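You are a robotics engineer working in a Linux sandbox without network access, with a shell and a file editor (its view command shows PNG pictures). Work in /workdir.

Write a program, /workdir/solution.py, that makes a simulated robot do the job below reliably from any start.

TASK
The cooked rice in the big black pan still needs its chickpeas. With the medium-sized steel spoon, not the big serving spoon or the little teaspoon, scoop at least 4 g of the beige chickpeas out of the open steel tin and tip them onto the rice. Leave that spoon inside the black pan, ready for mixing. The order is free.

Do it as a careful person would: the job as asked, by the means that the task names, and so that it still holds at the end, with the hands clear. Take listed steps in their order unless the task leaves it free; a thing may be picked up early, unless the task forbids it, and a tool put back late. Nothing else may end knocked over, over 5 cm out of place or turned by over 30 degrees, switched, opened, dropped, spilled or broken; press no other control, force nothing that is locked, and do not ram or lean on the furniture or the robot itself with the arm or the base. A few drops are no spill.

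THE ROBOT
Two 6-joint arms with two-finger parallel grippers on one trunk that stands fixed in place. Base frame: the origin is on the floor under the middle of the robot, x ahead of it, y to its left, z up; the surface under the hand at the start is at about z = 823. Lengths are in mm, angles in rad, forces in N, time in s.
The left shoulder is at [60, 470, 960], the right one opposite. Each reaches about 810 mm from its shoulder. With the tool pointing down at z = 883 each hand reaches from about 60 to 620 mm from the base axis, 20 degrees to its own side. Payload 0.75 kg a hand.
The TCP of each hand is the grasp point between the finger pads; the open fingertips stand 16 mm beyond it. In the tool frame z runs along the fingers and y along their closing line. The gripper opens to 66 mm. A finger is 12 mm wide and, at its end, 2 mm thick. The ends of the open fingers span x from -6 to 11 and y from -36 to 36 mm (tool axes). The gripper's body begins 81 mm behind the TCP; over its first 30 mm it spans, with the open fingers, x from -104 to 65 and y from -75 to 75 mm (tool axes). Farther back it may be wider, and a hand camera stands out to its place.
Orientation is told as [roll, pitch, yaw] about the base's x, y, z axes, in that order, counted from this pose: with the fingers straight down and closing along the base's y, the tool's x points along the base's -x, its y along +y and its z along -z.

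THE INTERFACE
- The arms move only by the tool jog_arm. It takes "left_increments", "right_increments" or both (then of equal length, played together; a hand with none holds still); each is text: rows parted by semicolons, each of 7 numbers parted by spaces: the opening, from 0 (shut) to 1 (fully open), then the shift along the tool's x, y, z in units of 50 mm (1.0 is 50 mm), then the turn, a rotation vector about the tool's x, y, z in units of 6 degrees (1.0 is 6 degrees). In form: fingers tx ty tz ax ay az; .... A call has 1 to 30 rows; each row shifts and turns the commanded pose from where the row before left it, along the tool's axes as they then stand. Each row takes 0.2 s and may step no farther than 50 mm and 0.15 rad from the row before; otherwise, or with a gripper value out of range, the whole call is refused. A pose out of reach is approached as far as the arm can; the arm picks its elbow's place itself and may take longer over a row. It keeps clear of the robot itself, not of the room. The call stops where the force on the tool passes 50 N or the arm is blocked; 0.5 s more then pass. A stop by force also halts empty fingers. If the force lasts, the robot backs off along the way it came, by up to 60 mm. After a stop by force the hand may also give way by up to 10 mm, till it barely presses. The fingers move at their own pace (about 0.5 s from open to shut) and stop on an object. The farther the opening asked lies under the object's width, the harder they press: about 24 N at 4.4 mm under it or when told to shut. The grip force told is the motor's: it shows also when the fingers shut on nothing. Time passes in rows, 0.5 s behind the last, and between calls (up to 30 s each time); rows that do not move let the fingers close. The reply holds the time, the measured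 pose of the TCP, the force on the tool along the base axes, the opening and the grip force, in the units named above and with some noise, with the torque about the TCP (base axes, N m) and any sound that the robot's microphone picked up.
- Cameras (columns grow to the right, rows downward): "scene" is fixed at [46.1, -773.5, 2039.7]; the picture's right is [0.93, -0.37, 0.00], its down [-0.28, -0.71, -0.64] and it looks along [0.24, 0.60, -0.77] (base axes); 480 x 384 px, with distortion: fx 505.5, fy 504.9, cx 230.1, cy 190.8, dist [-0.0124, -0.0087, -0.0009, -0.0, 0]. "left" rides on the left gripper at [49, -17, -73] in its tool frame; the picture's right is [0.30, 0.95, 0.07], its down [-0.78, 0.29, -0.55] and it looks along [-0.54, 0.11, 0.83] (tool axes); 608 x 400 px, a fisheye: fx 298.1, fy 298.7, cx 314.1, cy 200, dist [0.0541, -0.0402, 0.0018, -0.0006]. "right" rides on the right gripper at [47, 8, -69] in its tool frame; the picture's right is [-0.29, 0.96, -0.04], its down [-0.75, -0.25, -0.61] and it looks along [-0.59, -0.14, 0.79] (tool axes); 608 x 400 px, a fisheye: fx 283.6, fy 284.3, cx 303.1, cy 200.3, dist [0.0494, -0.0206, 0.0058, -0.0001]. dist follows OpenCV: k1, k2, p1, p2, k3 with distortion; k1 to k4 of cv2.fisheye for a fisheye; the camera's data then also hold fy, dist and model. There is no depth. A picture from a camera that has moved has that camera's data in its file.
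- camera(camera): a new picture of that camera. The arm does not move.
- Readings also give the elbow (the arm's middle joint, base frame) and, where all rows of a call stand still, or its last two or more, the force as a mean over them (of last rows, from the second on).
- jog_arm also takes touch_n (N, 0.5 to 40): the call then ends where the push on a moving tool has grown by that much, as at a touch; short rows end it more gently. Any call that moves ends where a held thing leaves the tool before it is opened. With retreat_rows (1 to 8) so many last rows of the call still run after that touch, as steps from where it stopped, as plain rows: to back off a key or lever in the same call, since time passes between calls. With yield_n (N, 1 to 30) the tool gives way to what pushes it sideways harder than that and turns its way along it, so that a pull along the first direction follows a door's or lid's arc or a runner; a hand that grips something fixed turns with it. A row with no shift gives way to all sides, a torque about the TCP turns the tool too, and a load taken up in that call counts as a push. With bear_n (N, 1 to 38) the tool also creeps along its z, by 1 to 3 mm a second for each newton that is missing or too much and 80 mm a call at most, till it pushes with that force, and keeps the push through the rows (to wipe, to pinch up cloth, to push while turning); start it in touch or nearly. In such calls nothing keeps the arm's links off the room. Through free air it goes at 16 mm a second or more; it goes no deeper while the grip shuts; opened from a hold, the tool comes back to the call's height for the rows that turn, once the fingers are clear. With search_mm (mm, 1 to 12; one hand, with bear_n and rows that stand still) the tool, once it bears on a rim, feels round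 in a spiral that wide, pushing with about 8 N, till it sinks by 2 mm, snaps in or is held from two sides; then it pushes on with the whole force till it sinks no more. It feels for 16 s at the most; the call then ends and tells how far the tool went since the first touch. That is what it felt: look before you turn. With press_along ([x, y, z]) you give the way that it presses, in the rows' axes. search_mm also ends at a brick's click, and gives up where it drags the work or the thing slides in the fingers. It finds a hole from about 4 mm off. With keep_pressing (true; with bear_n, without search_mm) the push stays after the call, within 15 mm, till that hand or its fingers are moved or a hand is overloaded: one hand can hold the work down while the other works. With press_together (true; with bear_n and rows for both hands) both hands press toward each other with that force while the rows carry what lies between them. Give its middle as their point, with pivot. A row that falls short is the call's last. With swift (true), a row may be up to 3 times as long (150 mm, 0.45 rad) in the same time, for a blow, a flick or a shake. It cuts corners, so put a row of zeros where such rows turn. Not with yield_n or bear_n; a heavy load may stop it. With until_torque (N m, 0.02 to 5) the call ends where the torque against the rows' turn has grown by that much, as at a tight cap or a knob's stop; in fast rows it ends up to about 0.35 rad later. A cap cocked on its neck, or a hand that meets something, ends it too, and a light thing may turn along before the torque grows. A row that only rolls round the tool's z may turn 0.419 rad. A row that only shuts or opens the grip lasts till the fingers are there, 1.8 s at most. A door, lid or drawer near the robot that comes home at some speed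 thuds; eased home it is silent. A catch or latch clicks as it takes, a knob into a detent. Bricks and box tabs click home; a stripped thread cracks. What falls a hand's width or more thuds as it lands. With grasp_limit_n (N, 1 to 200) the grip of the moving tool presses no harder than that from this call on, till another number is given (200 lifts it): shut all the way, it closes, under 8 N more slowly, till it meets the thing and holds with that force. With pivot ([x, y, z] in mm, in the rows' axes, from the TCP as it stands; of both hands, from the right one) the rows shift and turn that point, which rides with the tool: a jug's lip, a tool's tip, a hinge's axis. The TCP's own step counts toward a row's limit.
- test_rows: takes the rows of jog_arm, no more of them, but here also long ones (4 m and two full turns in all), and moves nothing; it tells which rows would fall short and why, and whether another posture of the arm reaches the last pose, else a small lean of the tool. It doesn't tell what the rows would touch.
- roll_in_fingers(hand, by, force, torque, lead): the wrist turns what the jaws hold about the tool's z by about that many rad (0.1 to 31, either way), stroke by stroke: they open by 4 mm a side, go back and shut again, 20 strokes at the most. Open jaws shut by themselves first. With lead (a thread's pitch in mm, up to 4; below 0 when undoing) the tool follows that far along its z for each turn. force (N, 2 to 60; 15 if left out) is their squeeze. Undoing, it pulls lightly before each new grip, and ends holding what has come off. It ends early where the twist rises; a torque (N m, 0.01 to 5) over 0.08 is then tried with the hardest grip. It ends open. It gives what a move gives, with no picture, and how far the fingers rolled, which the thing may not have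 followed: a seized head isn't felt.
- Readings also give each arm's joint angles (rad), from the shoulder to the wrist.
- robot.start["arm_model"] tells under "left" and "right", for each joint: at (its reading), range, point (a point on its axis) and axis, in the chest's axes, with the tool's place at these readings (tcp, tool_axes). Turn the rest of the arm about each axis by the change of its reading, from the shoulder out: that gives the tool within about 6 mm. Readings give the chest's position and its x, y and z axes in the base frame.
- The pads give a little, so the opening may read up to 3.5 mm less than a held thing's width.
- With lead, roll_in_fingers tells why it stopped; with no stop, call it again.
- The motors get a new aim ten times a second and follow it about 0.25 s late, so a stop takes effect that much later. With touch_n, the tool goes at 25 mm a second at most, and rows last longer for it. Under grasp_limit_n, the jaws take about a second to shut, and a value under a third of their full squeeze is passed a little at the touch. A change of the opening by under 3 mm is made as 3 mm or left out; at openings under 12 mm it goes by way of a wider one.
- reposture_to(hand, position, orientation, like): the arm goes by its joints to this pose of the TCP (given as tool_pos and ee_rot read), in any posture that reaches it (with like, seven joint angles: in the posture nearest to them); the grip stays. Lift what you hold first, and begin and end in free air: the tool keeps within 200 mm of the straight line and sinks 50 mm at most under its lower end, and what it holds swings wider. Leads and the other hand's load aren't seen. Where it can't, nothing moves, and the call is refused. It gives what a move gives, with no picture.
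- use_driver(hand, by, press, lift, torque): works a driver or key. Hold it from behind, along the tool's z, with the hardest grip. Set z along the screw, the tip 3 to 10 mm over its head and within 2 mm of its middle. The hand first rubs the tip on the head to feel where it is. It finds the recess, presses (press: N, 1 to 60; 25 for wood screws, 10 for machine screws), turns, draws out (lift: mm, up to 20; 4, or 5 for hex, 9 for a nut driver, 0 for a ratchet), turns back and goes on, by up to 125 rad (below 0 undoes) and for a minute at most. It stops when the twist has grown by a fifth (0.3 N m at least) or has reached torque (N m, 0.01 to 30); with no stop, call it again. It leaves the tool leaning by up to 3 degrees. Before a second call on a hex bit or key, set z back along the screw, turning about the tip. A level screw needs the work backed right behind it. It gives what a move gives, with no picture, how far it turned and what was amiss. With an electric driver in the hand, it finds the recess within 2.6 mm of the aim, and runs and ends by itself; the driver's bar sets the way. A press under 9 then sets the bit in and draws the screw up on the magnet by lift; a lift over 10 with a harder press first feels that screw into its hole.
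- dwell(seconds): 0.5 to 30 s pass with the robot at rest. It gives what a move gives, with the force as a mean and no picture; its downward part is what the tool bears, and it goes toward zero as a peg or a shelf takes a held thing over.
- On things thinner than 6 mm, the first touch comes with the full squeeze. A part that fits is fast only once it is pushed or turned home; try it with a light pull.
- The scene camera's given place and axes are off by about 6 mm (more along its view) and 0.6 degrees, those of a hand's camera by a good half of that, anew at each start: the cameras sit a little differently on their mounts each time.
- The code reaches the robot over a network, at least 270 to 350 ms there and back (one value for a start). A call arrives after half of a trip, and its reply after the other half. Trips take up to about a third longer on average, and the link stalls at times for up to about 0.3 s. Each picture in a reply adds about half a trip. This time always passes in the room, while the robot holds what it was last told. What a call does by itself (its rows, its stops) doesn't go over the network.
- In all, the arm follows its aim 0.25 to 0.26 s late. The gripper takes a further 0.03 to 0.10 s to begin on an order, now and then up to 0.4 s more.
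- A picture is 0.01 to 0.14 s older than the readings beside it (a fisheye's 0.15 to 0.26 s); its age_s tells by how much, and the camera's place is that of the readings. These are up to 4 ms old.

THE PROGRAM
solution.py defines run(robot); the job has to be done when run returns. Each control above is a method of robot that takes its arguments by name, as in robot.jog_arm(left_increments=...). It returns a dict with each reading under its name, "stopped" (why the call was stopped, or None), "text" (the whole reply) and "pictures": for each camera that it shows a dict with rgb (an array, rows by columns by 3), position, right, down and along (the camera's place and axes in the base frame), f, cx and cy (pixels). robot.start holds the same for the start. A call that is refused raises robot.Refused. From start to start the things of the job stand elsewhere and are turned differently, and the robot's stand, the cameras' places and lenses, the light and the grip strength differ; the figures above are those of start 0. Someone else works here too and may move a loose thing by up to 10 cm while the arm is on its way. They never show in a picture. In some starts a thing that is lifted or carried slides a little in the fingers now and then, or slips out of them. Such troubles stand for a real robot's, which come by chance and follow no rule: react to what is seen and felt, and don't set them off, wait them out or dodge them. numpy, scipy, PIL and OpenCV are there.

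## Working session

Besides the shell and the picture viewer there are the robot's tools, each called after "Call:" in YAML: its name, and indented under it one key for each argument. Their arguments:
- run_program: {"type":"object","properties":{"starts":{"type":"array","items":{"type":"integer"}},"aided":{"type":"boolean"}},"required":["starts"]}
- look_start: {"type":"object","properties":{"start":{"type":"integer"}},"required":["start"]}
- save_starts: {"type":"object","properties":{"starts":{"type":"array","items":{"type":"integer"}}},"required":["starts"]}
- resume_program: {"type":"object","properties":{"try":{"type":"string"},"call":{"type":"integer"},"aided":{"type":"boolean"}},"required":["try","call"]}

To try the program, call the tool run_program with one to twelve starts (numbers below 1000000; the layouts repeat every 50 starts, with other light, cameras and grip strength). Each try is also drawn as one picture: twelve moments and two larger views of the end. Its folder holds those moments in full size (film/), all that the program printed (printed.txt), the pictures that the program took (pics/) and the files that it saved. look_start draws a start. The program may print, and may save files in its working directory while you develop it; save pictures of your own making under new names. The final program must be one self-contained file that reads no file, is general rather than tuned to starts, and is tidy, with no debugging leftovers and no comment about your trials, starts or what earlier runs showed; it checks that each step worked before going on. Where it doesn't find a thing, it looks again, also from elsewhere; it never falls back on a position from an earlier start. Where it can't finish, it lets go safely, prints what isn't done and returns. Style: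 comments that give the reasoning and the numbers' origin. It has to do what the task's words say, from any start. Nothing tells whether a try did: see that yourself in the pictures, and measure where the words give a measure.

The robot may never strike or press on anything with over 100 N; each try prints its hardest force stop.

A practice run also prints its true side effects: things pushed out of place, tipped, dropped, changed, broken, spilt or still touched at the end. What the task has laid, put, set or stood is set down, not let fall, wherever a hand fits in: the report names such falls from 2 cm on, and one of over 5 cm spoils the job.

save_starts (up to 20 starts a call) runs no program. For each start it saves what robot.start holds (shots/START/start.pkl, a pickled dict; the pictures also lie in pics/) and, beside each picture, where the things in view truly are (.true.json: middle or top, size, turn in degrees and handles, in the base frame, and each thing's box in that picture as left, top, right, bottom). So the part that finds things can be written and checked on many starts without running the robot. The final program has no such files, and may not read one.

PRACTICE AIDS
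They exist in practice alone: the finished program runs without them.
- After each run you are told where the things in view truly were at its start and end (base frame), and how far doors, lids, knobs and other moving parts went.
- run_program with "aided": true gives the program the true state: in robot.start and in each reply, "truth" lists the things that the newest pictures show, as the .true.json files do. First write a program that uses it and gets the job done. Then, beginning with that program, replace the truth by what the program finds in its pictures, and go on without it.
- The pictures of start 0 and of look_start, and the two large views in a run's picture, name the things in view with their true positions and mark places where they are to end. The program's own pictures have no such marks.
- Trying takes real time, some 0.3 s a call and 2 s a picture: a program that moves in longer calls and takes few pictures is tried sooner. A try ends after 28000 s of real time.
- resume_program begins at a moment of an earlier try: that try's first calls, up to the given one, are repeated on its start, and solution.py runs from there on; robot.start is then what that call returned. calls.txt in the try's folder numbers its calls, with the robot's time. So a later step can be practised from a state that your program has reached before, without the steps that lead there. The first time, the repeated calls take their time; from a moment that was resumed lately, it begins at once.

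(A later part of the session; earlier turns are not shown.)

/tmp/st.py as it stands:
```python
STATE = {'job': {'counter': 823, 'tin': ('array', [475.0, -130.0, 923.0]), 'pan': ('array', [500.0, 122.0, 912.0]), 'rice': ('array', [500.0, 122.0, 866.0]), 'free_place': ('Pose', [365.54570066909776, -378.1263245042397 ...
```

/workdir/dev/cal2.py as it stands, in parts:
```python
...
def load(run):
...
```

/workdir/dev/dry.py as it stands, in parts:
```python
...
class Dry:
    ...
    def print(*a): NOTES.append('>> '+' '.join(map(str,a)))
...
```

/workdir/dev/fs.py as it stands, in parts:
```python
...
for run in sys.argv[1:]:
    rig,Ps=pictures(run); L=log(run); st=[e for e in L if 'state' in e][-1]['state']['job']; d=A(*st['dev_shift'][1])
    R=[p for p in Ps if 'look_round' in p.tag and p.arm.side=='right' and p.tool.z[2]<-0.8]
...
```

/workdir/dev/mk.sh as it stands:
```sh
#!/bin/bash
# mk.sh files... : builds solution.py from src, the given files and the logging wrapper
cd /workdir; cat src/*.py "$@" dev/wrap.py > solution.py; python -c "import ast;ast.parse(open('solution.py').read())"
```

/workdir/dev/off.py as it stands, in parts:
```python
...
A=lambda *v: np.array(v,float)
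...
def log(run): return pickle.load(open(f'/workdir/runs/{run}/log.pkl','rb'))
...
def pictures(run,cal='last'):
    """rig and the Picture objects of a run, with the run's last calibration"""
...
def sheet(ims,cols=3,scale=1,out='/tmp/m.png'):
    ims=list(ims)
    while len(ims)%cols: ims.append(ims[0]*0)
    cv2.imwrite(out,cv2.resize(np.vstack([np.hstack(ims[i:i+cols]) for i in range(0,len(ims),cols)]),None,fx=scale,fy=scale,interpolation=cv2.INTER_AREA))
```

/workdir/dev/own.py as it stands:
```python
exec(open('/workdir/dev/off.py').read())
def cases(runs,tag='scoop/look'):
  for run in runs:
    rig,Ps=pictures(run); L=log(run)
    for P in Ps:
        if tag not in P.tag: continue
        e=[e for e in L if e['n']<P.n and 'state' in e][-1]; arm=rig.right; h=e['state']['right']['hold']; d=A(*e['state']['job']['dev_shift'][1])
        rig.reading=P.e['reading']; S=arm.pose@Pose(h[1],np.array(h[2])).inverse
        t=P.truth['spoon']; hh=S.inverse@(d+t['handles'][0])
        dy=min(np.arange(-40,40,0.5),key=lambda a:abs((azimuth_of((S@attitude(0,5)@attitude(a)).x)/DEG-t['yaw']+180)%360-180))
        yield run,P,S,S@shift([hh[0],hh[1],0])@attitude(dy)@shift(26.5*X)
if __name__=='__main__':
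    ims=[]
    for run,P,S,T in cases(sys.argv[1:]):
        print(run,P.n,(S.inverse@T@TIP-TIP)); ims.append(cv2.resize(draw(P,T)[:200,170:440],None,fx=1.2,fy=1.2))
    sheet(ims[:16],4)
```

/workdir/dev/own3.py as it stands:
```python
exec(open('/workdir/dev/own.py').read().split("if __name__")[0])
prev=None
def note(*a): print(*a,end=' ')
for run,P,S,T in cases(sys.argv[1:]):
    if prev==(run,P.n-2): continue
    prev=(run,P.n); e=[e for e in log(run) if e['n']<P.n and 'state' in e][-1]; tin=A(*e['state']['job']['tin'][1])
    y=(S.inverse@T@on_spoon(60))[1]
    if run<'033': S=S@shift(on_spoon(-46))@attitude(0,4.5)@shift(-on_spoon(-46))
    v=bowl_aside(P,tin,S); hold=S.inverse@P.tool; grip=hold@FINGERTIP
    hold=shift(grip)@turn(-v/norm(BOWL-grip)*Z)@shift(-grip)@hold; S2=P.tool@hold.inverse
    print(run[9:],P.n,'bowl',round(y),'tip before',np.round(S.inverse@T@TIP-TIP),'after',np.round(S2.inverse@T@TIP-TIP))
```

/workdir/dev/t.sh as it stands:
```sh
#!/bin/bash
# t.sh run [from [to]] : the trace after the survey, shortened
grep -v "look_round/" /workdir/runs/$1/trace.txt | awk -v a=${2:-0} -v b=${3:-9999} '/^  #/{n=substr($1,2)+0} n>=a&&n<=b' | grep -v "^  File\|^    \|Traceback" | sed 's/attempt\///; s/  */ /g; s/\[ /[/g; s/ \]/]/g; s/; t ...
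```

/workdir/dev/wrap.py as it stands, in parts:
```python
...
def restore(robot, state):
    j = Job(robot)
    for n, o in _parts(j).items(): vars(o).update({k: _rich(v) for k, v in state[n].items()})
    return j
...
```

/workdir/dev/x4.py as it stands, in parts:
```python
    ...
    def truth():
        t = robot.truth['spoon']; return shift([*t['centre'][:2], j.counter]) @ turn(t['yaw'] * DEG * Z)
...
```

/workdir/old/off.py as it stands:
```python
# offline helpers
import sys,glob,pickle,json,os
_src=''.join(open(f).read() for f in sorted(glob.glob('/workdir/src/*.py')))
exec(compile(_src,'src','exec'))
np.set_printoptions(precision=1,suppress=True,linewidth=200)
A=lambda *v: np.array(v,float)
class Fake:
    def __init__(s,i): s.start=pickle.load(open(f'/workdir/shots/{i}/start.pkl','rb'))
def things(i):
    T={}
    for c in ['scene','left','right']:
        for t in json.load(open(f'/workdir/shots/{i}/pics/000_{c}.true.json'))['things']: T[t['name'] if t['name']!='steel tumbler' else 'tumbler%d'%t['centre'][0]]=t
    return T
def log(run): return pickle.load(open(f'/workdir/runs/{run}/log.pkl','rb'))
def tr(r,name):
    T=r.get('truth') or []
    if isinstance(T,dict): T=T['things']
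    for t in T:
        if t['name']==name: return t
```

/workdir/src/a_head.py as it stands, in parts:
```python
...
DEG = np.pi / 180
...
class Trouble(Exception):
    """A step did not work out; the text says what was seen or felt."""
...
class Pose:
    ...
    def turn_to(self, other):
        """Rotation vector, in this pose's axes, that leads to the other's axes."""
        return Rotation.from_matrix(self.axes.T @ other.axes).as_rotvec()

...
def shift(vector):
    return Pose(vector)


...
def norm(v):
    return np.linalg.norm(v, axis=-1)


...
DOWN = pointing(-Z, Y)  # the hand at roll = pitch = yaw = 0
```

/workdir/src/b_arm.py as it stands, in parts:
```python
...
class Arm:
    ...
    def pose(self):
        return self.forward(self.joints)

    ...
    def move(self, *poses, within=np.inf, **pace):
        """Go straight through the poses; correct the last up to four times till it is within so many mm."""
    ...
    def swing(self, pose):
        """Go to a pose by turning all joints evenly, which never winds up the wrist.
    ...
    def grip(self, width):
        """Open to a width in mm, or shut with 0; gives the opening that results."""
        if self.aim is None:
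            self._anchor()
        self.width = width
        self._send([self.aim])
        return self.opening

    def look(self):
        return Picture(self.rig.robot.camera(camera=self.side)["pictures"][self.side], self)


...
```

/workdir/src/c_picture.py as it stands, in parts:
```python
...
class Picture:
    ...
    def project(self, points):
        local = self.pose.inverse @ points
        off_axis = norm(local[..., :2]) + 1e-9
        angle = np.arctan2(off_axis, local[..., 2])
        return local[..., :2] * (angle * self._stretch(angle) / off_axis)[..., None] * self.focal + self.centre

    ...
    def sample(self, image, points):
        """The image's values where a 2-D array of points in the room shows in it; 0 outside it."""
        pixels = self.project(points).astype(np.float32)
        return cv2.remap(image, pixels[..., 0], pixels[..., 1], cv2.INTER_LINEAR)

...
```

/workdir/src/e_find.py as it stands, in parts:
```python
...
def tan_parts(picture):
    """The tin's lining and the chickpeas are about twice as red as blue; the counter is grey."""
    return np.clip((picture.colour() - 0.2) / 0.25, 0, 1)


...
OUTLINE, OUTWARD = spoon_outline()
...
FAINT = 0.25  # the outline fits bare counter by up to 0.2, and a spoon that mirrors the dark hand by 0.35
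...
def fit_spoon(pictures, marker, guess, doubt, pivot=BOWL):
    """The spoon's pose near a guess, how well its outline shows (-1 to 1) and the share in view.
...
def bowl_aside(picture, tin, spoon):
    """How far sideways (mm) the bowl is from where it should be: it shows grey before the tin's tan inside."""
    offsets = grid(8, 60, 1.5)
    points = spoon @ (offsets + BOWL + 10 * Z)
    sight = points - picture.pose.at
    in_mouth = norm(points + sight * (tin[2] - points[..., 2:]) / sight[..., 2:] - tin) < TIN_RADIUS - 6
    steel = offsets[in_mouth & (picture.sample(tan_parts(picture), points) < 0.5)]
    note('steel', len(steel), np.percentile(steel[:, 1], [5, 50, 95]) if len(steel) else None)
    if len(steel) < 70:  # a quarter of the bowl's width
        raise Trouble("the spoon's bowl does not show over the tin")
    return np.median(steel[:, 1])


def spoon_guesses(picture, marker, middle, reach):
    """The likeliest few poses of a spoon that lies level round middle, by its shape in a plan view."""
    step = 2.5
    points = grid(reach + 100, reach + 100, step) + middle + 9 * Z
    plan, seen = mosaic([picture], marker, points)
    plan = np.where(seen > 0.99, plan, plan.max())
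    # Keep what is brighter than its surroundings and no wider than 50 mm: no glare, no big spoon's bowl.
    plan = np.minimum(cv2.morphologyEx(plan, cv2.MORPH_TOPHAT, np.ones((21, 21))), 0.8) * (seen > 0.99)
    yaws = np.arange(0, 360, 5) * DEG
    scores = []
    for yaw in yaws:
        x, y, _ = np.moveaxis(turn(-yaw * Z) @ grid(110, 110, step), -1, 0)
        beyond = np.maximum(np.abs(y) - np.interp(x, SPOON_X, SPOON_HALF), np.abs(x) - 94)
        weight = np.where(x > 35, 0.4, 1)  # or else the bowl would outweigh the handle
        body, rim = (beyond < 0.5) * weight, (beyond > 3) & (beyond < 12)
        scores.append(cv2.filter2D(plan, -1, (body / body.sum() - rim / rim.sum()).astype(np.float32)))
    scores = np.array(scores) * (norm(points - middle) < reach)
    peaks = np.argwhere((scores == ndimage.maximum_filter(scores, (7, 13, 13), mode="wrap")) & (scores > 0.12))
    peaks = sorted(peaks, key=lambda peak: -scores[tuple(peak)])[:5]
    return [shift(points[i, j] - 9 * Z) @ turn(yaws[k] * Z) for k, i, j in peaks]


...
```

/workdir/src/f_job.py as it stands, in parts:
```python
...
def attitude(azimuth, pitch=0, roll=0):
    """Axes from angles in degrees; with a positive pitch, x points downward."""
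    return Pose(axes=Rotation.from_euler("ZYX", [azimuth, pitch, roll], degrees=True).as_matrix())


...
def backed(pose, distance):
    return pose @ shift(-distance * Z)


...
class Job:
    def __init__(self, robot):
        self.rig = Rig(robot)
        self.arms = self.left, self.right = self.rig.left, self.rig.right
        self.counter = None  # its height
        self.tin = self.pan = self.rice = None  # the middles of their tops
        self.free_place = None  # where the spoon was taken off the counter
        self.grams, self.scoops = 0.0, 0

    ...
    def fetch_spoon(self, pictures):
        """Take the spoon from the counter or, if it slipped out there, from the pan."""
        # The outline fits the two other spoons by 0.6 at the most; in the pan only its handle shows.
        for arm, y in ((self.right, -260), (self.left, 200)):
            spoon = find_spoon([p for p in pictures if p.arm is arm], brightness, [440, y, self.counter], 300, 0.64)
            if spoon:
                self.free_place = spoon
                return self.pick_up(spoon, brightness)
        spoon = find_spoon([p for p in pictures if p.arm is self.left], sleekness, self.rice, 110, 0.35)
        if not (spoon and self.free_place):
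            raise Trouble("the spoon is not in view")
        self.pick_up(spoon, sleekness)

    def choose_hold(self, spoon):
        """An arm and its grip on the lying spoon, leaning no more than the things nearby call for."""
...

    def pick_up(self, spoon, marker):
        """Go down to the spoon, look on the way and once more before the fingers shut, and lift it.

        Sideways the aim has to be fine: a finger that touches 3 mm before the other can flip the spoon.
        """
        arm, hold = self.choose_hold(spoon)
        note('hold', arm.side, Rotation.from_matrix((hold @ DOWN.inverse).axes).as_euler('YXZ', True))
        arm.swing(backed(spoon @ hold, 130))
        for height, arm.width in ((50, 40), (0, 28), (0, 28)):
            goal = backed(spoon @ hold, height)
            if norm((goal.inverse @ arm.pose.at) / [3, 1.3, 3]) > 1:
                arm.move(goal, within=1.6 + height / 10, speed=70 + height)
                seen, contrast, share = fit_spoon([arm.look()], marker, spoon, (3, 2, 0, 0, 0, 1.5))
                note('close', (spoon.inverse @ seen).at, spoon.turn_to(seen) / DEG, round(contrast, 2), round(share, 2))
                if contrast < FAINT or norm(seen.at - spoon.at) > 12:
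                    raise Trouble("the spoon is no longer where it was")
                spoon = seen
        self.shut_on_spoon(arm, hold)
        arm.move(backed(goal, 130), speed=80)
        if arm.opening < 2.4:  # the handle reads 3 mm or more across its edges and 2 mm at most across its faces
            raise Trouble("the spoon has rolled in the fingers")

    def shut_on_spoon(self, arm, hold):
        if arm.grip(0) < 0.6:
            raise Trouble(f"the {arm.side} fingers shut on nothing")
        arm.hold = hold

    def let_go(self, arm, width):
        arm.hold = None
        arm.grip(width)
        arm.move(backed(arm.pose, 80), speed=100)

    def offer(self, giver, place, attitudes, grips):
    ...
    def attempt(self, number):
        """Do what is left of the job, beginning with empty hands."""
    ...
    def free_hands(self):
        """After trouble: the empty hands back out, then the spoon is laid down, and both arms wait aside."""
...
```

```bash
cd /workdir; cat dev/heap.py; OMP_NUM_THREADS=1 python dev/heap.py first $(ls runs | grep "^038" | grep -v start27)
```

```text
# heap.py runs... : plan views of the rice in the weighing pictures
exec(open('/workdir/dev/off.py').read())
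ims=[]
for run in sys.argv[2:]:
    rig,Ps=pictures(run); L=log(run)
    for P in Ps:
        if not P.tag.endswith(('attempt/look','weigh/look')): continue
        e=[e for e in L if e['n']<P.n and 'state' in e][-1]; rice=A(*e['state']['job']['rice'][1])
        g=grid(150,150,0.5)+rice; px=P.project(g).astype(np.float32)
        im=cv2.remap(P.rgb[...,::-1].astype(np.uint8),px[...,0],px[...,1],cv2.INTER_CUBIC); cv2.putText(im,f"{run[9:]} #{P.n}",(2,14),0,0.5,(0,255,255),1); ims.append(im)
        if sys.argv[1]=='first': break
sheet(ims,2 if len(ims)<5 else 3,1 if len(ims)<5 else 0.8)
```

View /tmp/m.png

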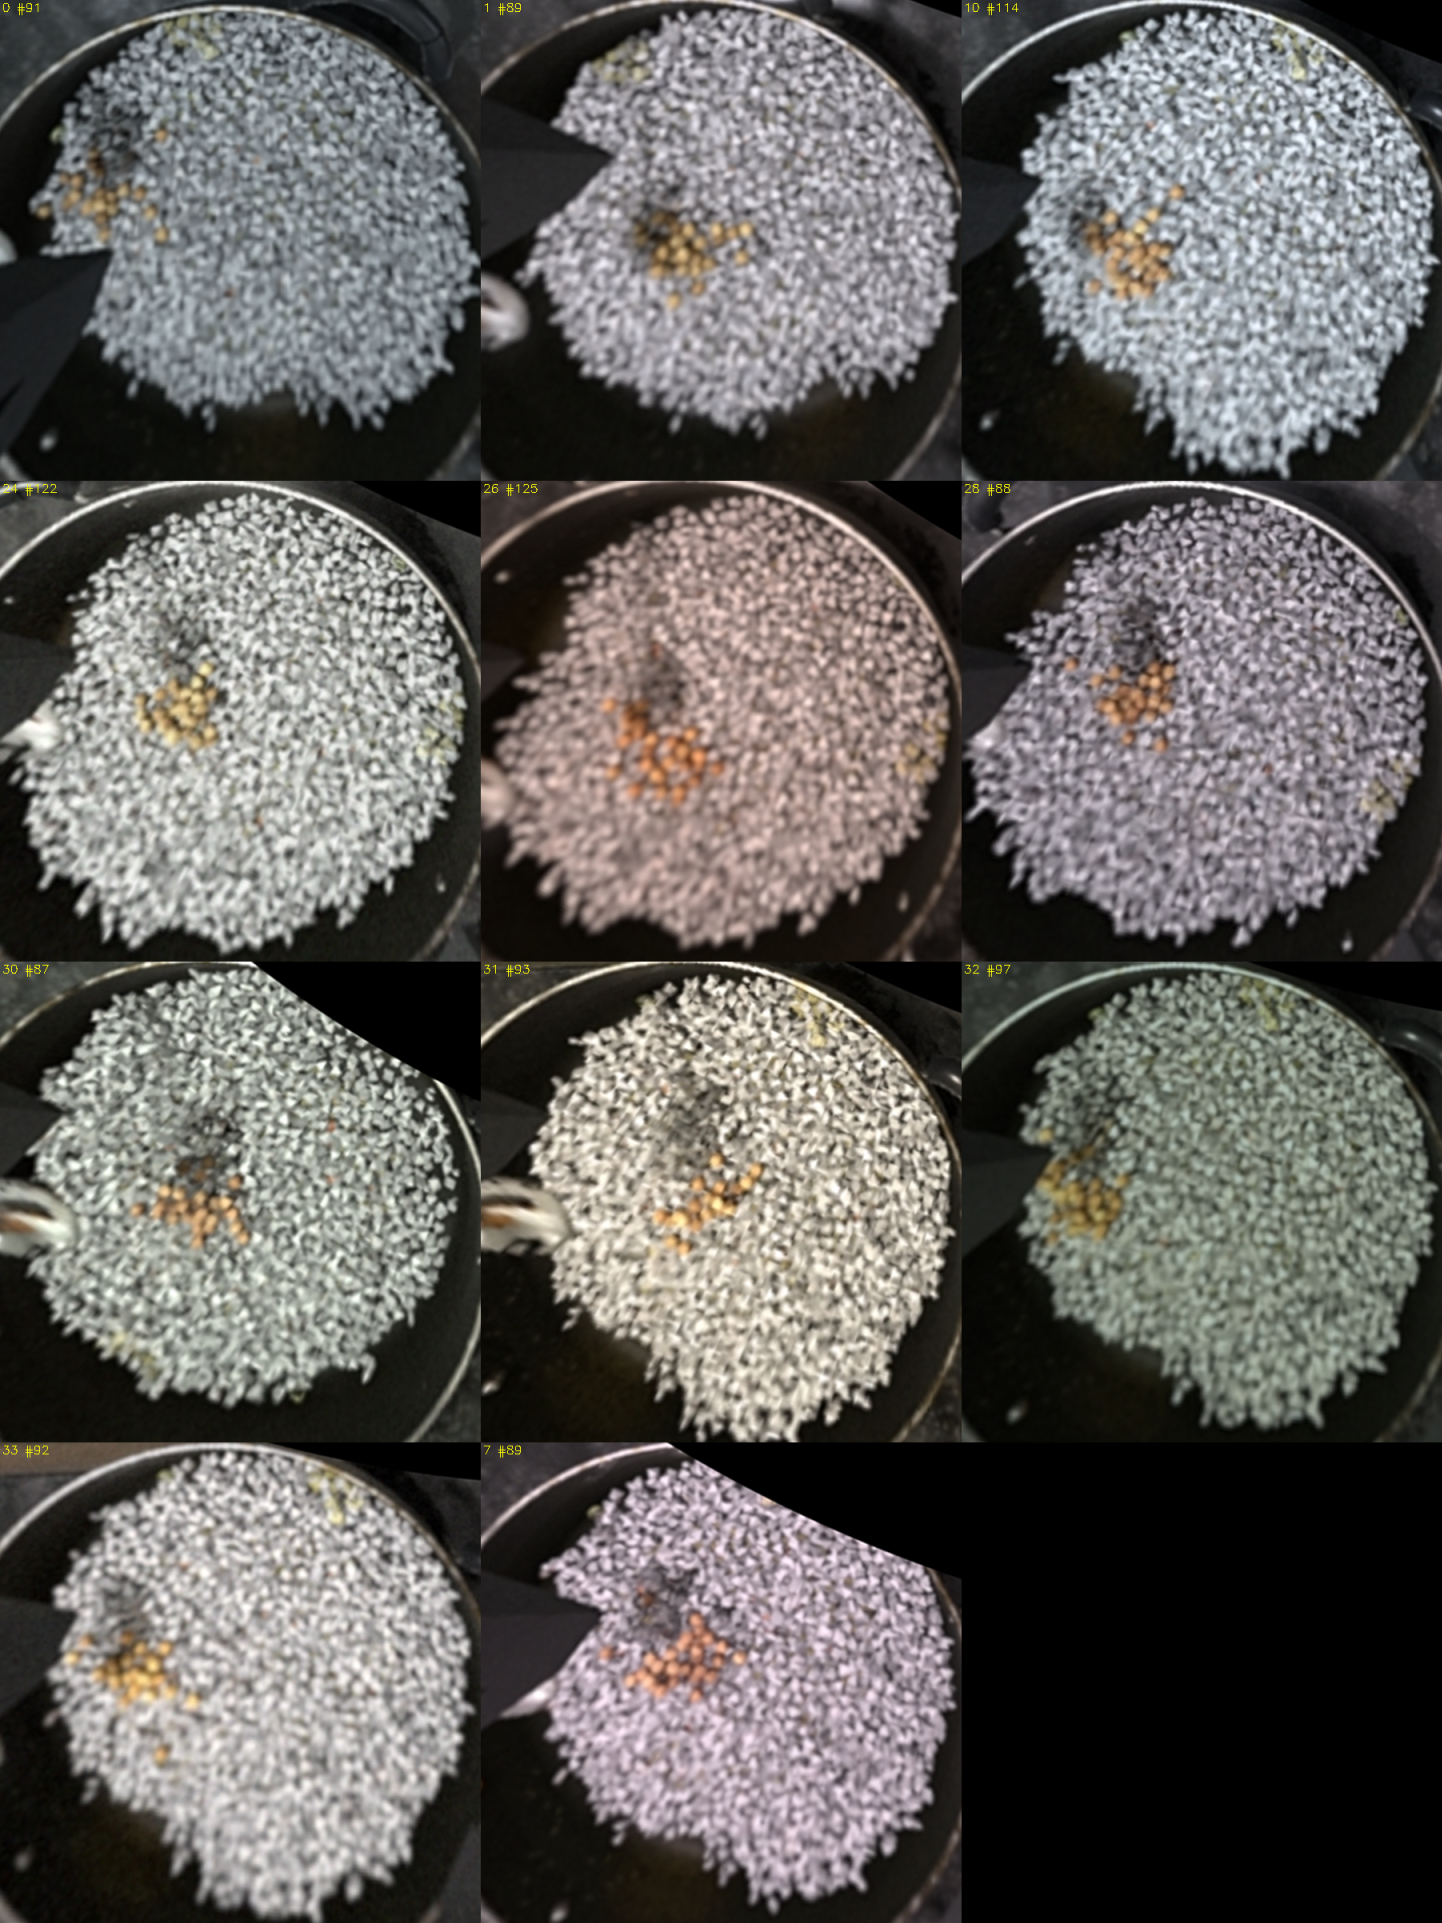

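```bash
cd /workdir; for r in $(ls runs | grep "^038"); do dev/t.sh $r | grep -B1 -A1 "L take_over/shut_on_spoon/grip" | tail -3 | head -2 | sed "s/.* op/op/; s/ F\[[^]]*\]//" | tr '\n' ' ' | sed "s/^/$r /"; echo; done; cat > dev/v33.py <<'E'
exec(open('/workdir/dev/off.py').read())
def note(*a): pass
run=sys.argv[1]; rig,Ps=pictures(run); L=log(run); ims=[]
e=[e for e in L if 'state' in e and 'dev_shift' in e['state']['job']][0]; d=A(*e['state']['job']['dev_shift'][1])
for P in Ps:
    if 'look_round' in P.tag and P.arm.side=='right' and P.tool.z[2]<-0.8 and P.n<52:
        t=P.truth['spoon']; T=shift(d+t['centre']-9*Z)@attitude(t['yaw'])
        F,c,sh=fit_spoon([P],brightness,T,(2,2,0,0,0,1.5)); u,v=P.project(T.at).astype(int)
        im=cv2.copyMakeBorder(P.rgb[...,::-1].astype(np.uint8),200,200,200,200,0)[v+100:v+300,u+90:u+310]
        if sh>0.3: im=cv2.resize(im,None,fx=1.5,fy=1.5); cv2.putText(im,f'{c:.2f} {sh:.2f}',(3,14),0,0.5,(0,255,255)); ims.append(im)
sheet(ims,4)
E
python dev/v33.py 038_start33
```

```text
038_start0 op43.5/1.8 | c[19.2 -3.1 11.5] h[-6.4 -1.7 10.9] y54 t36 op8.0/1.8 | c[20.6 -3.1 11.9] h[-5.6 -1.2 11.7] y55 t36 
038_start1 op43.9/1.2 | c[30.9 1.7 3.5] h[4.6 0.8 4.4] y26 t34 op7.0/1.2 | c[30.8 4.9 2.8] h[4.8 3.2 3.3] y25 t34 
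038_start10 op44.0/1.4 | c[20.4 1.5 3.6] h[-5.9 0.2 4.2] y37 t34 op6.4/1.4 | c[21. 2.2 3.3] h[-5.7 1.6 4.4] y36 t34 
038_start24 op44.0/1.5 | c[20.9 -1.3 10.4] h[-5.6 -0.5 10.8] y72 t36 op7.7/1.5 | c[21.5 -1.7 9.7] h[-5. -0.9 10.1] y72 t36 
038_start26 op44.0/1.4 | c[23.8 -1.6 5.7] h[-2.4 -2.5 5.6] y29 t34 op7.0/1.4 | c[23.4 -0.9 4.5] h[-2.7 -0.8 5.5] y28 t34 
038_start27 op44.0/9.1 | c[74.8 -12. -7.9] h[49.7 -8.2 -0.7] y1 t30 op1.8/9.0 | c[74.3 3. -8.2] h[47.8 4. -2.6] y-2 t10 
038_start28 op44.1/1.7 | c[21.4 0.4 10.1] h[-4.8 2.4 10.1] y67 t36 op8.1/1.7 | c[22.1 0.4 11.1] h[-4.1 2.5 11.1] y67 t36 
038_start30 op43.8/1.7 | c[15.7 -2.8 8.4] h[-10.5 -1.4 8.6] y68 t36 op7.5/1.7 | c[16.1 -1.5 6.3] h[-10.1 -0.2 6.6] y67 t36 
038_start31 op44.0/1.6 | c[26.2 0.8 4.9] h[-0.4 -0.1 5.] y41 t36 op7.8/1.6 | c[25.7 4.1 5.3] h[-0.9 3.1 5.4] y38 t36 
038_start32 op44.1/1.1 | c[21.4 -0.5 5.4] h[-4.9 -0. 5.4] y31 t35 op7.6/1.1 | c[21.2 0.3 6.6] h[-4.7 0.3 6.1] y31 t35 
038_start33 op44.0/1.6 | c[23.8 -0.3 6.6] h[-2.7 0.8 6.8] y43 t35 op7.9/1.6 | c[23.5 -0.4 6.9] h[-2.4 1.4 6.8] y43 t35 
038_start7 op43.6/1.6 | c[19.9 -4. 8.8] h[-6.7 -3.1 10.2] y48 t35 op7.6/1.6 | c[20.1 -2.5 8.8] h[-6.5 -2.3 9.] y47 t35 
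```

View /tmp/m.png

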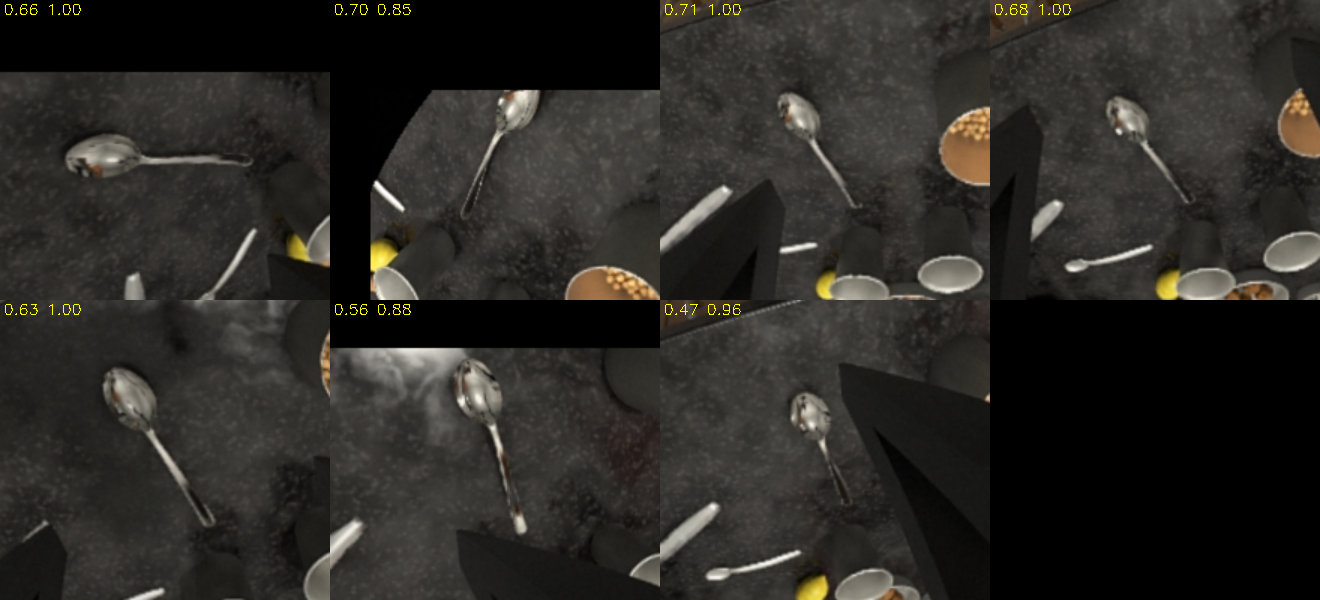

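```bash
cd /workdir; cat dev/fs.py; cat > dev/fs2.py <<'E'
exec(open('/workdir/dev/off.py').read())
def note(*a): pass
out=[]
for run in sys.argv[2:]:
    rig,Ps=pictures(run); L=log(run)
    es=[e for e in L if 'state' in e and e['state'] and 'dev_shift' in e['state']['job']]
    if not es: continue
    d=A(*es[0]['state']['job']['dev_shift'][1]); counter=es[0]['state']['job']['counter']
    groups=[]; last=-99
    for P in Ps:
        if 'look_round' in P.tag:
            if P.n-last>8: groups.append([])
            last=P.n
            if P.tool.z[2]<-0.8: groups[-1].append(P)
    for G in groups[:2]:
      for side,y in (('right',-260),('left',200)):
        pics=[P for P in G if P.arm.side==side]; t=G[-1].truth['spoon']; T=shift(d+t['centre']-9*Z)@attitude(t['yaw'])
        for P in pics:
            for g in spoon_guesses(P,brightness,[440,y,counter],300):
                F,c,sh=fit_spoon(pics,brightness,g,(6,4,0,12,2,3))
                if c*sh<0.35: continue
                seen=np.array([p.sample(p.clear,F@OUTLINE[None])[0] for p in pics])
                room=np.abs(OUTLINE[:,1:2])+9*np.abs(OUTWARD[:,:1])
                v=np.array([[p.sample(p.light,F@(OUTLINE+np.maximum(k,-room)*OUTWARD)[None])[0] for k in (-3,-2,-1,0,1,2,3,4)] for p in pics])
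                out.append(dict(run=run,n=G[0].n,side=side,true=norm(F.at-T.at)<12 and F.x@T.x>0.95,near=norm(F.at-T.at)<60,score=c*sh,seen=seen,v=v))
pickle.dump(out,open(sys.argv[1],'wb'))
E
export OMP_NUM_THREADS=1; (timeout 570 python dev/fs2.py /tmp/f1.pkl $(ls runs | grep "^03[013]" | head -18) & timeout 570 python dev/fs2.py /tmp/f2.pkl $(ls runs | grep "^03[0138]" | tail -n +19); wait); ls -la /tmp/f?.pkl
```

```text
# find_spoon on every look round of the runs, against the truth
exec(open('/workdir/dev/off.py').read())
N=[]
def note(*a): N.append(a)
for run in sys.argv[1:]:
    rig,Ps=pictures(run); L=log(run); st=[e for e in L if 'state' in e][-1]['state']['job']; d=A(*st['dev_shift'][1])
    R=[p for p in Ps if 'look_round' in p.tag and p.arm.side=='right' and p.tool.z[2]<-0.8]
    groups=np.split(np.array(R,object),np.flatnonzero(np.diff([p.n for p in R])>10)+1)
    for g in groups[:3]:
        t=g[-1].truth['spoon']; T=shift([*(d+t['centre'])[:2],st['counter']])@attitude(t['yaw'])
        F=find_spoon(list(g),brightness,[440,-260,st['counter']],300,0.3)
        print(run[9:],'t',t['tilt'],(T.inverse@F).at,T.turn_to(F)/DEG,N[-1][2],round(float(N[-1][3]),2),N[-1][4][-1:])
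-rw-r--r-- 1 agent agent 12011069 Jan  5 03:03 /tmp/f1.pkl
-rw-r--r-- 1 agent agent 12305071 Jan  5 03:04 /tmp/f2.pkl
```

```bash
cd /workdir; cat > dev/fs3.py <<'E'
import pickle,numpy as np,collections
D=pickle.load(open('/tmp/f1.pkl','rb'))+pickle.load(open('/tmp/f2.pkl','rb'))
def con(d,i=1,o=5,s=0.4): return np.tanh((d['v'][:,i]-d['v'][:,o])/s)
def masked(d,c): return np.where(d['seen']>0.9,c,np.nan)
import warnings; warnings.simplefilter('ignore')
def q(d,c,p): return np.nan_to_num(np.nanpercentile(masked(d,c),p,axis=0)).mean()
def mean(d,c): return np.nan_to_num(np.nanmean(masked(d,c),axis=0)).mean()
def edge(d,s=0.4): return np.tanh((d['v'][:,1:4].max(1)-d['v'][:,5])/s)
def edge2(d,s=0.4): return np.tanh((d['v'][:,0:3].max(1)-d['v'][:,5:8].max(1))/s)
S={'now':lambda d:d['score'],'mean':lambda d:mean(d,con(d)),'clip0':lambda d:mean(d,con(d).clip(0)),'q75':lambda d:q(d,con(d),75),'max':lambda d:q(d,con(d),100),'s.2':lambda d:mean(d,con(d,s=0.2)),'q75s.2':lambda d:q(d,con(d,s=.2),75),'edge':lambda d:mean(d,edge(d)),'edge2':lambda d:mean(d,edge2(d)),'edge2q75':lambda d:q(d,edge2(d),75),'edge2max':lambda d:q(d,edge2(d),100),'in1':lambda d:mean(d,con(d,2,5)),'q50':lambda d:q(d,con(d),50),
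 'step':lambda d:mean(d,(con(d)>0.4)*1.),'stepq75':lambda d:q(d,(con(d)>0.55)*1.,75)}
for k,f in S.items():
    G=collections.defaultdict(lambda:[0,0])
    for d in D:
        s=f(d); g=G[d['run'],d['n'],d['side']]
        if d['true']: g[0]=max(g[0],s)
        elif not d['near']: g[1]=max(g[1],s)
    t=sorted((round(v[0],2),k[0][9:]) for k,v in G.items() if k[2]=='right'); o=sorted((round(v[1],2),k[0][9:]) for k,v in G.items())
    m=sorted(round(v[0]-v[1],2) for k,v in G.items() if k[2]=='right')
    print(k,*[f'{a}({b})' for a,b in t[:5]],'| others',*[f'{a}({b})' for a,b in o[-3:]],'| margin',*m[:4])
E
python dev/fs3.py
```

```text
now 0.68(33) 0.73(19) 0.74(6) 0.76(24) 0.77(24) | others 0.58(19) 0.58(33) 0.59(25) | margin 0.1 0.19 0.23 0.24
mean 0.6899999976158142(33) 0.7400000095367432(6) 0.75(19) 0.7799999713897705(24) 0.7900000214576721(23) | others 0.6100000143051147(33) 0.6100000143051147(8) 0.6200000047683716(25) | margin 0.07 0.14 0.19 0.21
clip0 0.7400000095367432(33) 0.7799999713897705(6) 0.7900000214576721(19) 0.8199999928474426(24) 0.8299999833106995(22) | others 0.6299999952316284(7) 0.6399999856948853(26) 0.6499999761581421(20) | margin 0.12 0.16 0.2 0.21
q75 0.8199999928474426(6) 0.8700000047683716(33) 0.8799999952316284(19) 0.9100000262260437(11) 0.9100000262260437(3) | others 0.6800000071525574(9) 0.6899999976158142(1) 0.7099999785423279(20) | margin 0.17 0.19 0.21 0.26
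max 0.9300000071525574(6) 0.9399999976158142(19) 0.9399999976158142(3) 0.9399999976158142(33) 0.949999988079071(11) | others 0.8100000023841858(24) 0.8100000023841858(9) 0.8399999737739563(15) | margin 0.14 0.15 0.19 0.19
s.2 0.75(33) 0.7900000214576721(6) 0.8199999928474426(19) 0.8500000238418579(21) 0.8500000238418579(22) | others 0.7099999785423279(8) 0.7200000286102295(25) 0.7200000286102295(8) | margin 0.05 0.13 0.17 0.18
q75s.2 0.8799999952316284(6) 0.949999988079071(33) 0.9599999785423279(19) 0.9599999785423279(21) 0.9700000286102295(3) | others 0.7900000214576721(19) 0.7900000214576721(20) 0.800000011920929(2) | margin 0.14 0.17 0.19 0.2
edge 0.7599999904632568(33) 0.7599999904632568(6) 0.7699999809265137(19) 0.800000011920929(24) 0.8100000023841858(22) | others 0.6299999952316284(19) 0.6299999952316284(25) 0.6399999856948853(20) | margin 0.14 0.15 0.19 0.2
edge2 0.7400000095367432(33) 0.75(6) 0.7799999713897705(19) 0.7900000214576721(24) 0.8100000023841858(21) | others 0.6399999856948853(20) 0.6399999856948853(33) 0.6499999761581421(25) | margin 0.11 0.14 0.17 0.2
edge2q75 0.8199999928474426(6) 0.8899999856948853(33) 0.9100000262260437(19) 0.9200000166893005(3) 0.9200000166893005(4) | others 0.7099999785423279(9) 0.7200000286102295(9) 0.7300000190734863(20) | margin 0.15 0.19 0.21 0.24
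edge2max 0.9300000071525574(6) 0.949999988079071(19) 0.949999988079071(3) 0.9599999785423279(11) 0.9599999785423279(18) | others 0.8299999833106995(24) 0.8299999833106995(9) 0.8799999952316284(15) | margin 0.11 0.11 0.16 0.17
in1 0.6700000166893005(33) 0.6899999976158142(19) 0.6899999976158142(6) 0.7200000286102295(24) 0.7400000095367432(21) | others 0.5600000023841858(8) 0.5699999928474426(25) 0.5699999928474426(8) | margin 0.12 0.15 0.21 0.21
q50 0.7799999713897705(6) 0.800000011920929(33) 0.8199999928474426(19) 0.8700000047683716(21) 0.8700000047683716(3) | others 0.6299999952316284(8) 0.6399999856948853(20) 0.6399999856948853(25) | margin 0.18 0.19 0.24 0.27
step 0.83(33) 0.83(6) 0.87(19) 0.88(24) 0.89(21) | others 0.69(32) 0.71(10) 0.73(10) | margin 0.16 0.17 0.21 0.21
stepq75 0.84(6) 0.91(19) 0.93(3) 0.93(33) 0.95(21) | others 0.71(22) 0.72(18) 0.76(10) | margin 0.22 0.24 0.24 0.26
```

```bash
cd /workdir; python - <<'E'
p='src/e_find.py'; s=open(p).read()
a=s.index("    steel = offsets[in_mouth"); b=s.index("def spoon_guesses")
s=s[:a]+'''    grey = in_mouth & (picture.sample(tan_parts(picture), points) < 0.5)
    filled = ndimage.gaussian_filter1d(grey.mean(axis=0), 7)  # blurred to the bowl's width: 0.8 in its middle
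    note('steel', round(filled.max(), 2), offsets[0, filled.argmax(), 1])
    if filled.max() < 0.4:
        raise Trouble("the spoon's bowl does not show over the tin")
    return offsets[0, filled.argmax(), 1]


'''+s[b:]
open(p,'w').write(s)
p='src/f_job.py'; s=open(p).read()
s=s.replace("# The outline fits the two other spoons by 0.6 at the most;","# The outline fits the two other spoons by less than 0.6;").replace("300, 0.64)","300, 0.62)")
a=s.index("    def pick_up(self"); b=s.index("    def let_go")
s=s[:a]+'''    def pick_up(self, spoon, marker):
        """Go down to the spoon, look on the way and once more before the fingers shut, and lift it.

        Sideways the aim has to be fine: a finger that touches 3 mm before the other can flip the spoon.
        A spoon that shows faintly from close by has been moved, unless it was found there twice over.
        """
        stayed = self.last_found is not None and norm(spoon.at - self.last_found) < 12
        self.last_found = spoon.at
        arm, hold = self.choose_hold(spoon)
        note('hold', arm.side, Rotation.from_matrix((hold @ DOWN.inverse).axes).as_euler('YXZ', True))
        arm.swing(backed(spoon @ hold, 130))
        for height, arm.width in ((50, 40), (0, 28), (0, 28)):
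            goal = backed(spoon @ hold, height)
            if norm((goal.inverse @ arm.pose.at) / [3, 1.3, 3]) > 1:
                arm.move(goal, within=1.6 + height / 10, speed=70 + height)
                seen, contrast, _ = fit_spoon([arm.look()], marker, spoon, (3, 2, 0, 0, 0, 1.5))
                note('close', (spoon.inverse @ seen).at, spoon.turn_to(seen) / DEG, round(contrast, 2))
                if norm(seen.at - self.last_found) > 12 or (contrast < 0.4 and not stayed):
                    raise Trouble("the spoon is no longer where it was")
                if contrast > FAINT:
                    spoon = seen
        self.shut_on_spoon(arm, hold, 7.4)  # the waist is 6 mm wide, and the handle 9 mm at 4 cm from it
        arm.move(backed(goal, 130), speed=80)
        if arm.opening < 2.4:  # the handle reads 3 mm or more across its edges and 2 mm at most across its faces
            raise Trouble("the spoon has rolled in the fingers")

    def shut_on_spoon(self, arm, hold, widest=13):
        if not 0.6 < arm.grip(0) < widest:
            raise Trouble(f"the {arm.side} fingers have missed their place on the spoon: they shut to {arm.opening} mm")
        arm.hold = hold

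'''+s[b:]
s=s.replace('''        self.free_place = None  # where the spoon was taken off the counter
''','''        self.free_place = None  # the pose in which the spoon lay on the counter
        self.last_found = None  # where it was found last
''')
open(p,'w').write(s)
E
OMP_NUM_THREADS=1 python dev/own3.py $(ls runs | grep "^03[013]") | awk '{print $2,$3,$4,"bowl",$7}' | paste - - - -; sed -i "s/tag='scoop\/look'/tag=('scoop\/look','hover_over_tin\/look')/; s/if tag not in P.tag/if not P.tag.endswith(tag)/" dev/own.py;  OMP_NUM_THREADS=1 python dev/own3.py $(ls runs | grep "^038"); cat dev/x7.py; cat dev/st.py
```

```text
0.84 1.5 2 bowl 5	0.92 -13.5 3 bowl -14	0.87 -1.5 3 bowl 1	0.87 0.0 11 bowl 2
0.81 1.5 11 bowl 2	0.92 -10.5 12 bowl -13	0.89 0.0 12 bowl -1	0.85 3.0 13 bowl 3
0.85 3.0 13 bowl 4	0.89 0.0 14 bowl 1	0.9 -4.5 15 bowl -4	0.9 1.5 4 bowl 1
0.87 1.5 5 bowl 4	0.9 -4.5 5 bowl -4	0.92 -7.5 6 bowl -9	0.9 -3.0 8 bowl -3
0.9 -13.5 8 bowl -12	0.86 0.0 9 bowl 1	0.91 -3.0 16 bowl -5	0.88 0.0 17 bowl 0
0.87 0.0 18 bowl 1	0.88 -3.0 20 bowl 0	0.91 -6.0 21 bowl -6	0.9 -9.0 22 bowl -8
0.91 -3.0 23 bowl -3	0.92 -3.0 25 bowl -2	0.89 3.0 29 bowl 2	0.91 -9.0 35 bowl -9
0.7 3.0 8 bowl 6			
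steel 0.87 0.0 0 81 bowl 1 tip before [-1.  2. -0.] after [-1.  2.  0.]
steel 0.9 1.5 1 79 bowl 1 tip before [-2.  1. -0.] after [-2. -1. -0.]
steel 0.84 1.5 10 104 bowl 4 tip before [ 3.  4. -0.] after [ 3.  2. -0.]
steel 0.9 0.0 24 112 bowl 0 tip before [ 2.  1. -0.] after [2. 1. 0.]
steel 0.9 -13.5 26 115 bowl -12 tip before [  0. -15.   0.] after [1. 3. 0.]
steel 0.87 0.0 28 78 bowl 2 tip before [-1.  2. -0.] after [-1.  2. -0.]
steel 0.91 -1.5 30 77 bowl 0 tip before [-0.  0.  0.] after [-0.  2.  0.]
steel 0.87 3.0 31 83 bowl 5 tip before [-2.  5. -0.] after [-2.  1. -0.]
steel 0.9 -15.0 32 87 bowl -11 tip before [  8. -14.   0.] after [8. 7. 0.]
steel 0.87 -1.5 33 82 bowl 0 tip before [-1.  0.  0.] after [-1.  2.  0.]
steel 0.82 3.0 7 79 bowl 5 tip before [ 3.  7. -0.] after [ 3.  3. -0.]

def run(robot):
    j = restore(robot, STATE); R = j.right; d = j.dev_shift
    R.move(backed(R.pose, 80)); out = {}; hold = hold_at(22, DOWN, 11.5); n = 0
    def true():
        t = robot.truth['spoon']; roll = t['tilt'] * (1 if t['tilt'] > 15 else -1 if t['tilt'] > 12 else 0)
        return shift([*(d + t['centre'])[:2], j.counter]) @ attitude(t['yaw']) @ shift([0, 0.157 * roll, 0]), roll
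    R.swing(backed(true()[0] @ hold, 130))
    for rep in range(10):
      for hand, aim, depth in [(0, 0, 11.5), (1, 1, 11.5), (0.5, 0.5, 11.5), (0.5, 1, 11.5), (0, 0, 8), (0.5, 0, 11.5)]:
        hold = hold_at(22, DOWN, depth); R.width = 25
        for k in range(3):
            S, roll = true()
            if roll: break
            side = 1 if robot.truth['spoon']['yaw'] < 12 else -1
            R.move(S @ hold @ shift(side * (5 + k) * Y), within=2); R.grip(7.5); R.grip(25)
        S, roll = true()
        if abs(roll) > 40: break
        G = shift(S @ attitude(0, 0, aim * roll) @ on_spoon(22)) @ Pose(axes=S.axes) @ attitude(0, 0, hand * roll) @ shift(-on_spoon(22)) @ hold
        R.move(backed(G, 25), G, within=1.8, speed=70); e = (G.inverse @ R.pose.at)[1] * np.sign(roll)
        op = R.grip(0); R.move(backed(G, 4)); t = robot.truth['spoon']['tilt']; R.move(G)
        out.setdefault((hand, aim, depth), []).append(f"{roll}>{t}({e:.0f})"); R.grip(25)
    for k, v in out.items(): print(k, *v)
# st.py run call : the job's state after that call, as a literal
exec(open('/workdir/dev/off.py').read())
import re
run,n=sys.argv[1],int(sys.argv[2]); L=log(run); e=[e for e in L if e['n']<=n and e['kind']=='jog_arm'][-1]
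if 'state' in e: S=e['state']
else:
    line=[l for l in open(f'/workdir/runs/{run}/trace.txt') if l.startswith('counter')][0]; v=[float(x) for x in re.findall(r'-?\d+\.?\d*',line)]
    S=dict(job=dict(counter=v[0],tin=('array',v[1:4]),rice=('array',v[4:7]),pan=('array',v[4:6]+[v[0]+89])),rig=dict(obstacles=[[('array',v[1:4]),42]]))
    for s,c in e['cal'].items(): S[s]=dict(offset=('array',c[0].tolist()),mount=('array',c[1].tolist()),stand=('Pose',c[2].tolist(),c[3].tolist()))
print('STATE =',repr(S))
```

```bash
cd /workdir; cat > dev/res.py <<'E'

def run(robot):
    job = restore(robot, STATE)
    for number in range(1, 5):
        try:
            job.free_hands(); job.attempt(number); print('done'); break
        except Trouble as t: print('Trouble', t)
E
dev/t.sh 038_start1 60 70 | cut -c1-100; python dev/st.py 038_start1 65 > /tmp/st.py; dev/mk.sh /tmp/st.py dev/res.py
```

```text
 #60 t145 R fetch_spoon/pick_up/move p[274.7 -319.9 975.1] err[0.4 1.2 -0.8] op66.0/5.5 F[2 1 -10] |
meeting [-30. 30. 0.] [-0. 10. 25.] 297
 #61 t152 R take_like_a_pen/offer/swing p[357.9 -211.3 1023.] err[0.1 -1.8 -0.6] op66.0/5.5 F[-12 -8
 #62 t159 R take_like_a_pen/offer/swing p[426.4 -120.4 1043.8] err[0.2 -1.1 -0.7] op66.0/5.0 F[-18 -
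 #63 t165 L take_like_a_pen/take_over/swing p[409.3 -28.6 1046.5] err[0.3 -0.3 1.2] op43.9/5.0 F[-8 
 #64 t168 L take_like_a_pen/take_over/move p[390.5 -105.5 1040.3] err[1.3 0.2 0.9] op43.9/5.0 F[-17 
 #65 t169 L take_over/shut_on_spoon/grip p[389.9 -106.7 1040.7] op1.7/5.0 F[-16 18 1] | c[19.3 -7.8 
 #66 t170 R take_over/let_go/grip p[426.4 -120. 1043.2] op1.4/44.2 F[-15 -10 -4] | c[-16.2 2.3 17.] 
 #67 t172 R take_over/let_go/move p[439.6 -153.9 1114.3] err[0.1 -0.1 -0.2] op1.4/44.2 F[-22 -11 -13
 #68 cam right take_like_a_pen/review_hold/look
review [1.8 -0.4 0.] [0. 0. 0.2] 0.81 0.75
 #69 t178 R take_like_a_pen/take_over/swing p[278.1 -233.2 1093.8] err[0. -0.6 0.6] op1.4/44.2 F[4 1
 #70 t182 R take_like_a_pen/take_over/swing p[266.9 -106.5 1042.9] err[0.2 -0.4 -1.] op1.4/44.2 F[-1
```

```bash
cd /workdir; python dev/st.py 038_start1 70 | sed "s/'job': {/'job': {'last_found': None, /" > /tmp/st.py; dev/mk.sh /tmp/st.py dev/res.py
```

```text
(no output)
```

Call:
resume_program:
  try: "038_start1"
  call: 70
  aided: true

```text
start 1: the program ran to its end; ended at 455 s after 121 calls; force stops 0; side effects: none; picture: runs/039_start1/film.png
truly, at the start (base frame, mm): spoon middle [291.0, -346.0, 829.0], turned 103.0 degrees; chickpea tin middle [404.0, -180.0, 871.0], turned 93.0 degrees; black cooking pan middle [442.0, 124.0, 877.0], turned -37.0 degrees; steel tumbler middle [523.0, -165.0, 867.0], turned -97.0 degrees; steel tumbler middle [516.0, -286.0, 867.0], turned -58.0 degrees
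truly, at the end (base frame, mm): spoon middle [444.0, 132.0, 868.0], turned -1.0 degrees; chickpea tin middle [404.0, -180.0, 871.0], turned 93.0 degrees; black cooking pan middle [442.0, 124.0, 877.0], turned -37.0 degrees; sponge middle [300.0, 588.0, 837.0]; chickpea tin lid middle [492.0, 388.0, 828.0], turned -140.0 degrees; dish brush middle [286.0, 783.0, 840.0], turned -85.0 degrees; steel tumbler middle [516.0, -286.0, 867.0], turned -58.0 degrees; steel rice spoon middle [519.0, -533.0, 832.0], turned -89.0 degrees
truly, parts that move: rice cooker heat dial turns from 210 (shut) to 0 (open) degrees: 210 at the start, 210 to 210 on the way, 210 at the end; blender speed dial turns from 0 (shut) to 120 (open) degrees: 0 at the start, 0 to 0 on the way, 0 at the end; second left drawer unit drawer slides from 0 (shut) to 475 (open) mm: 0 at the start, 0 to 0 on the way, 0 at the end
Trouble the spoon has rolled in the fingers
Trouble the spoon is not in view
Trouble the spoon is not in view
Trouble the spoon is not in view
```

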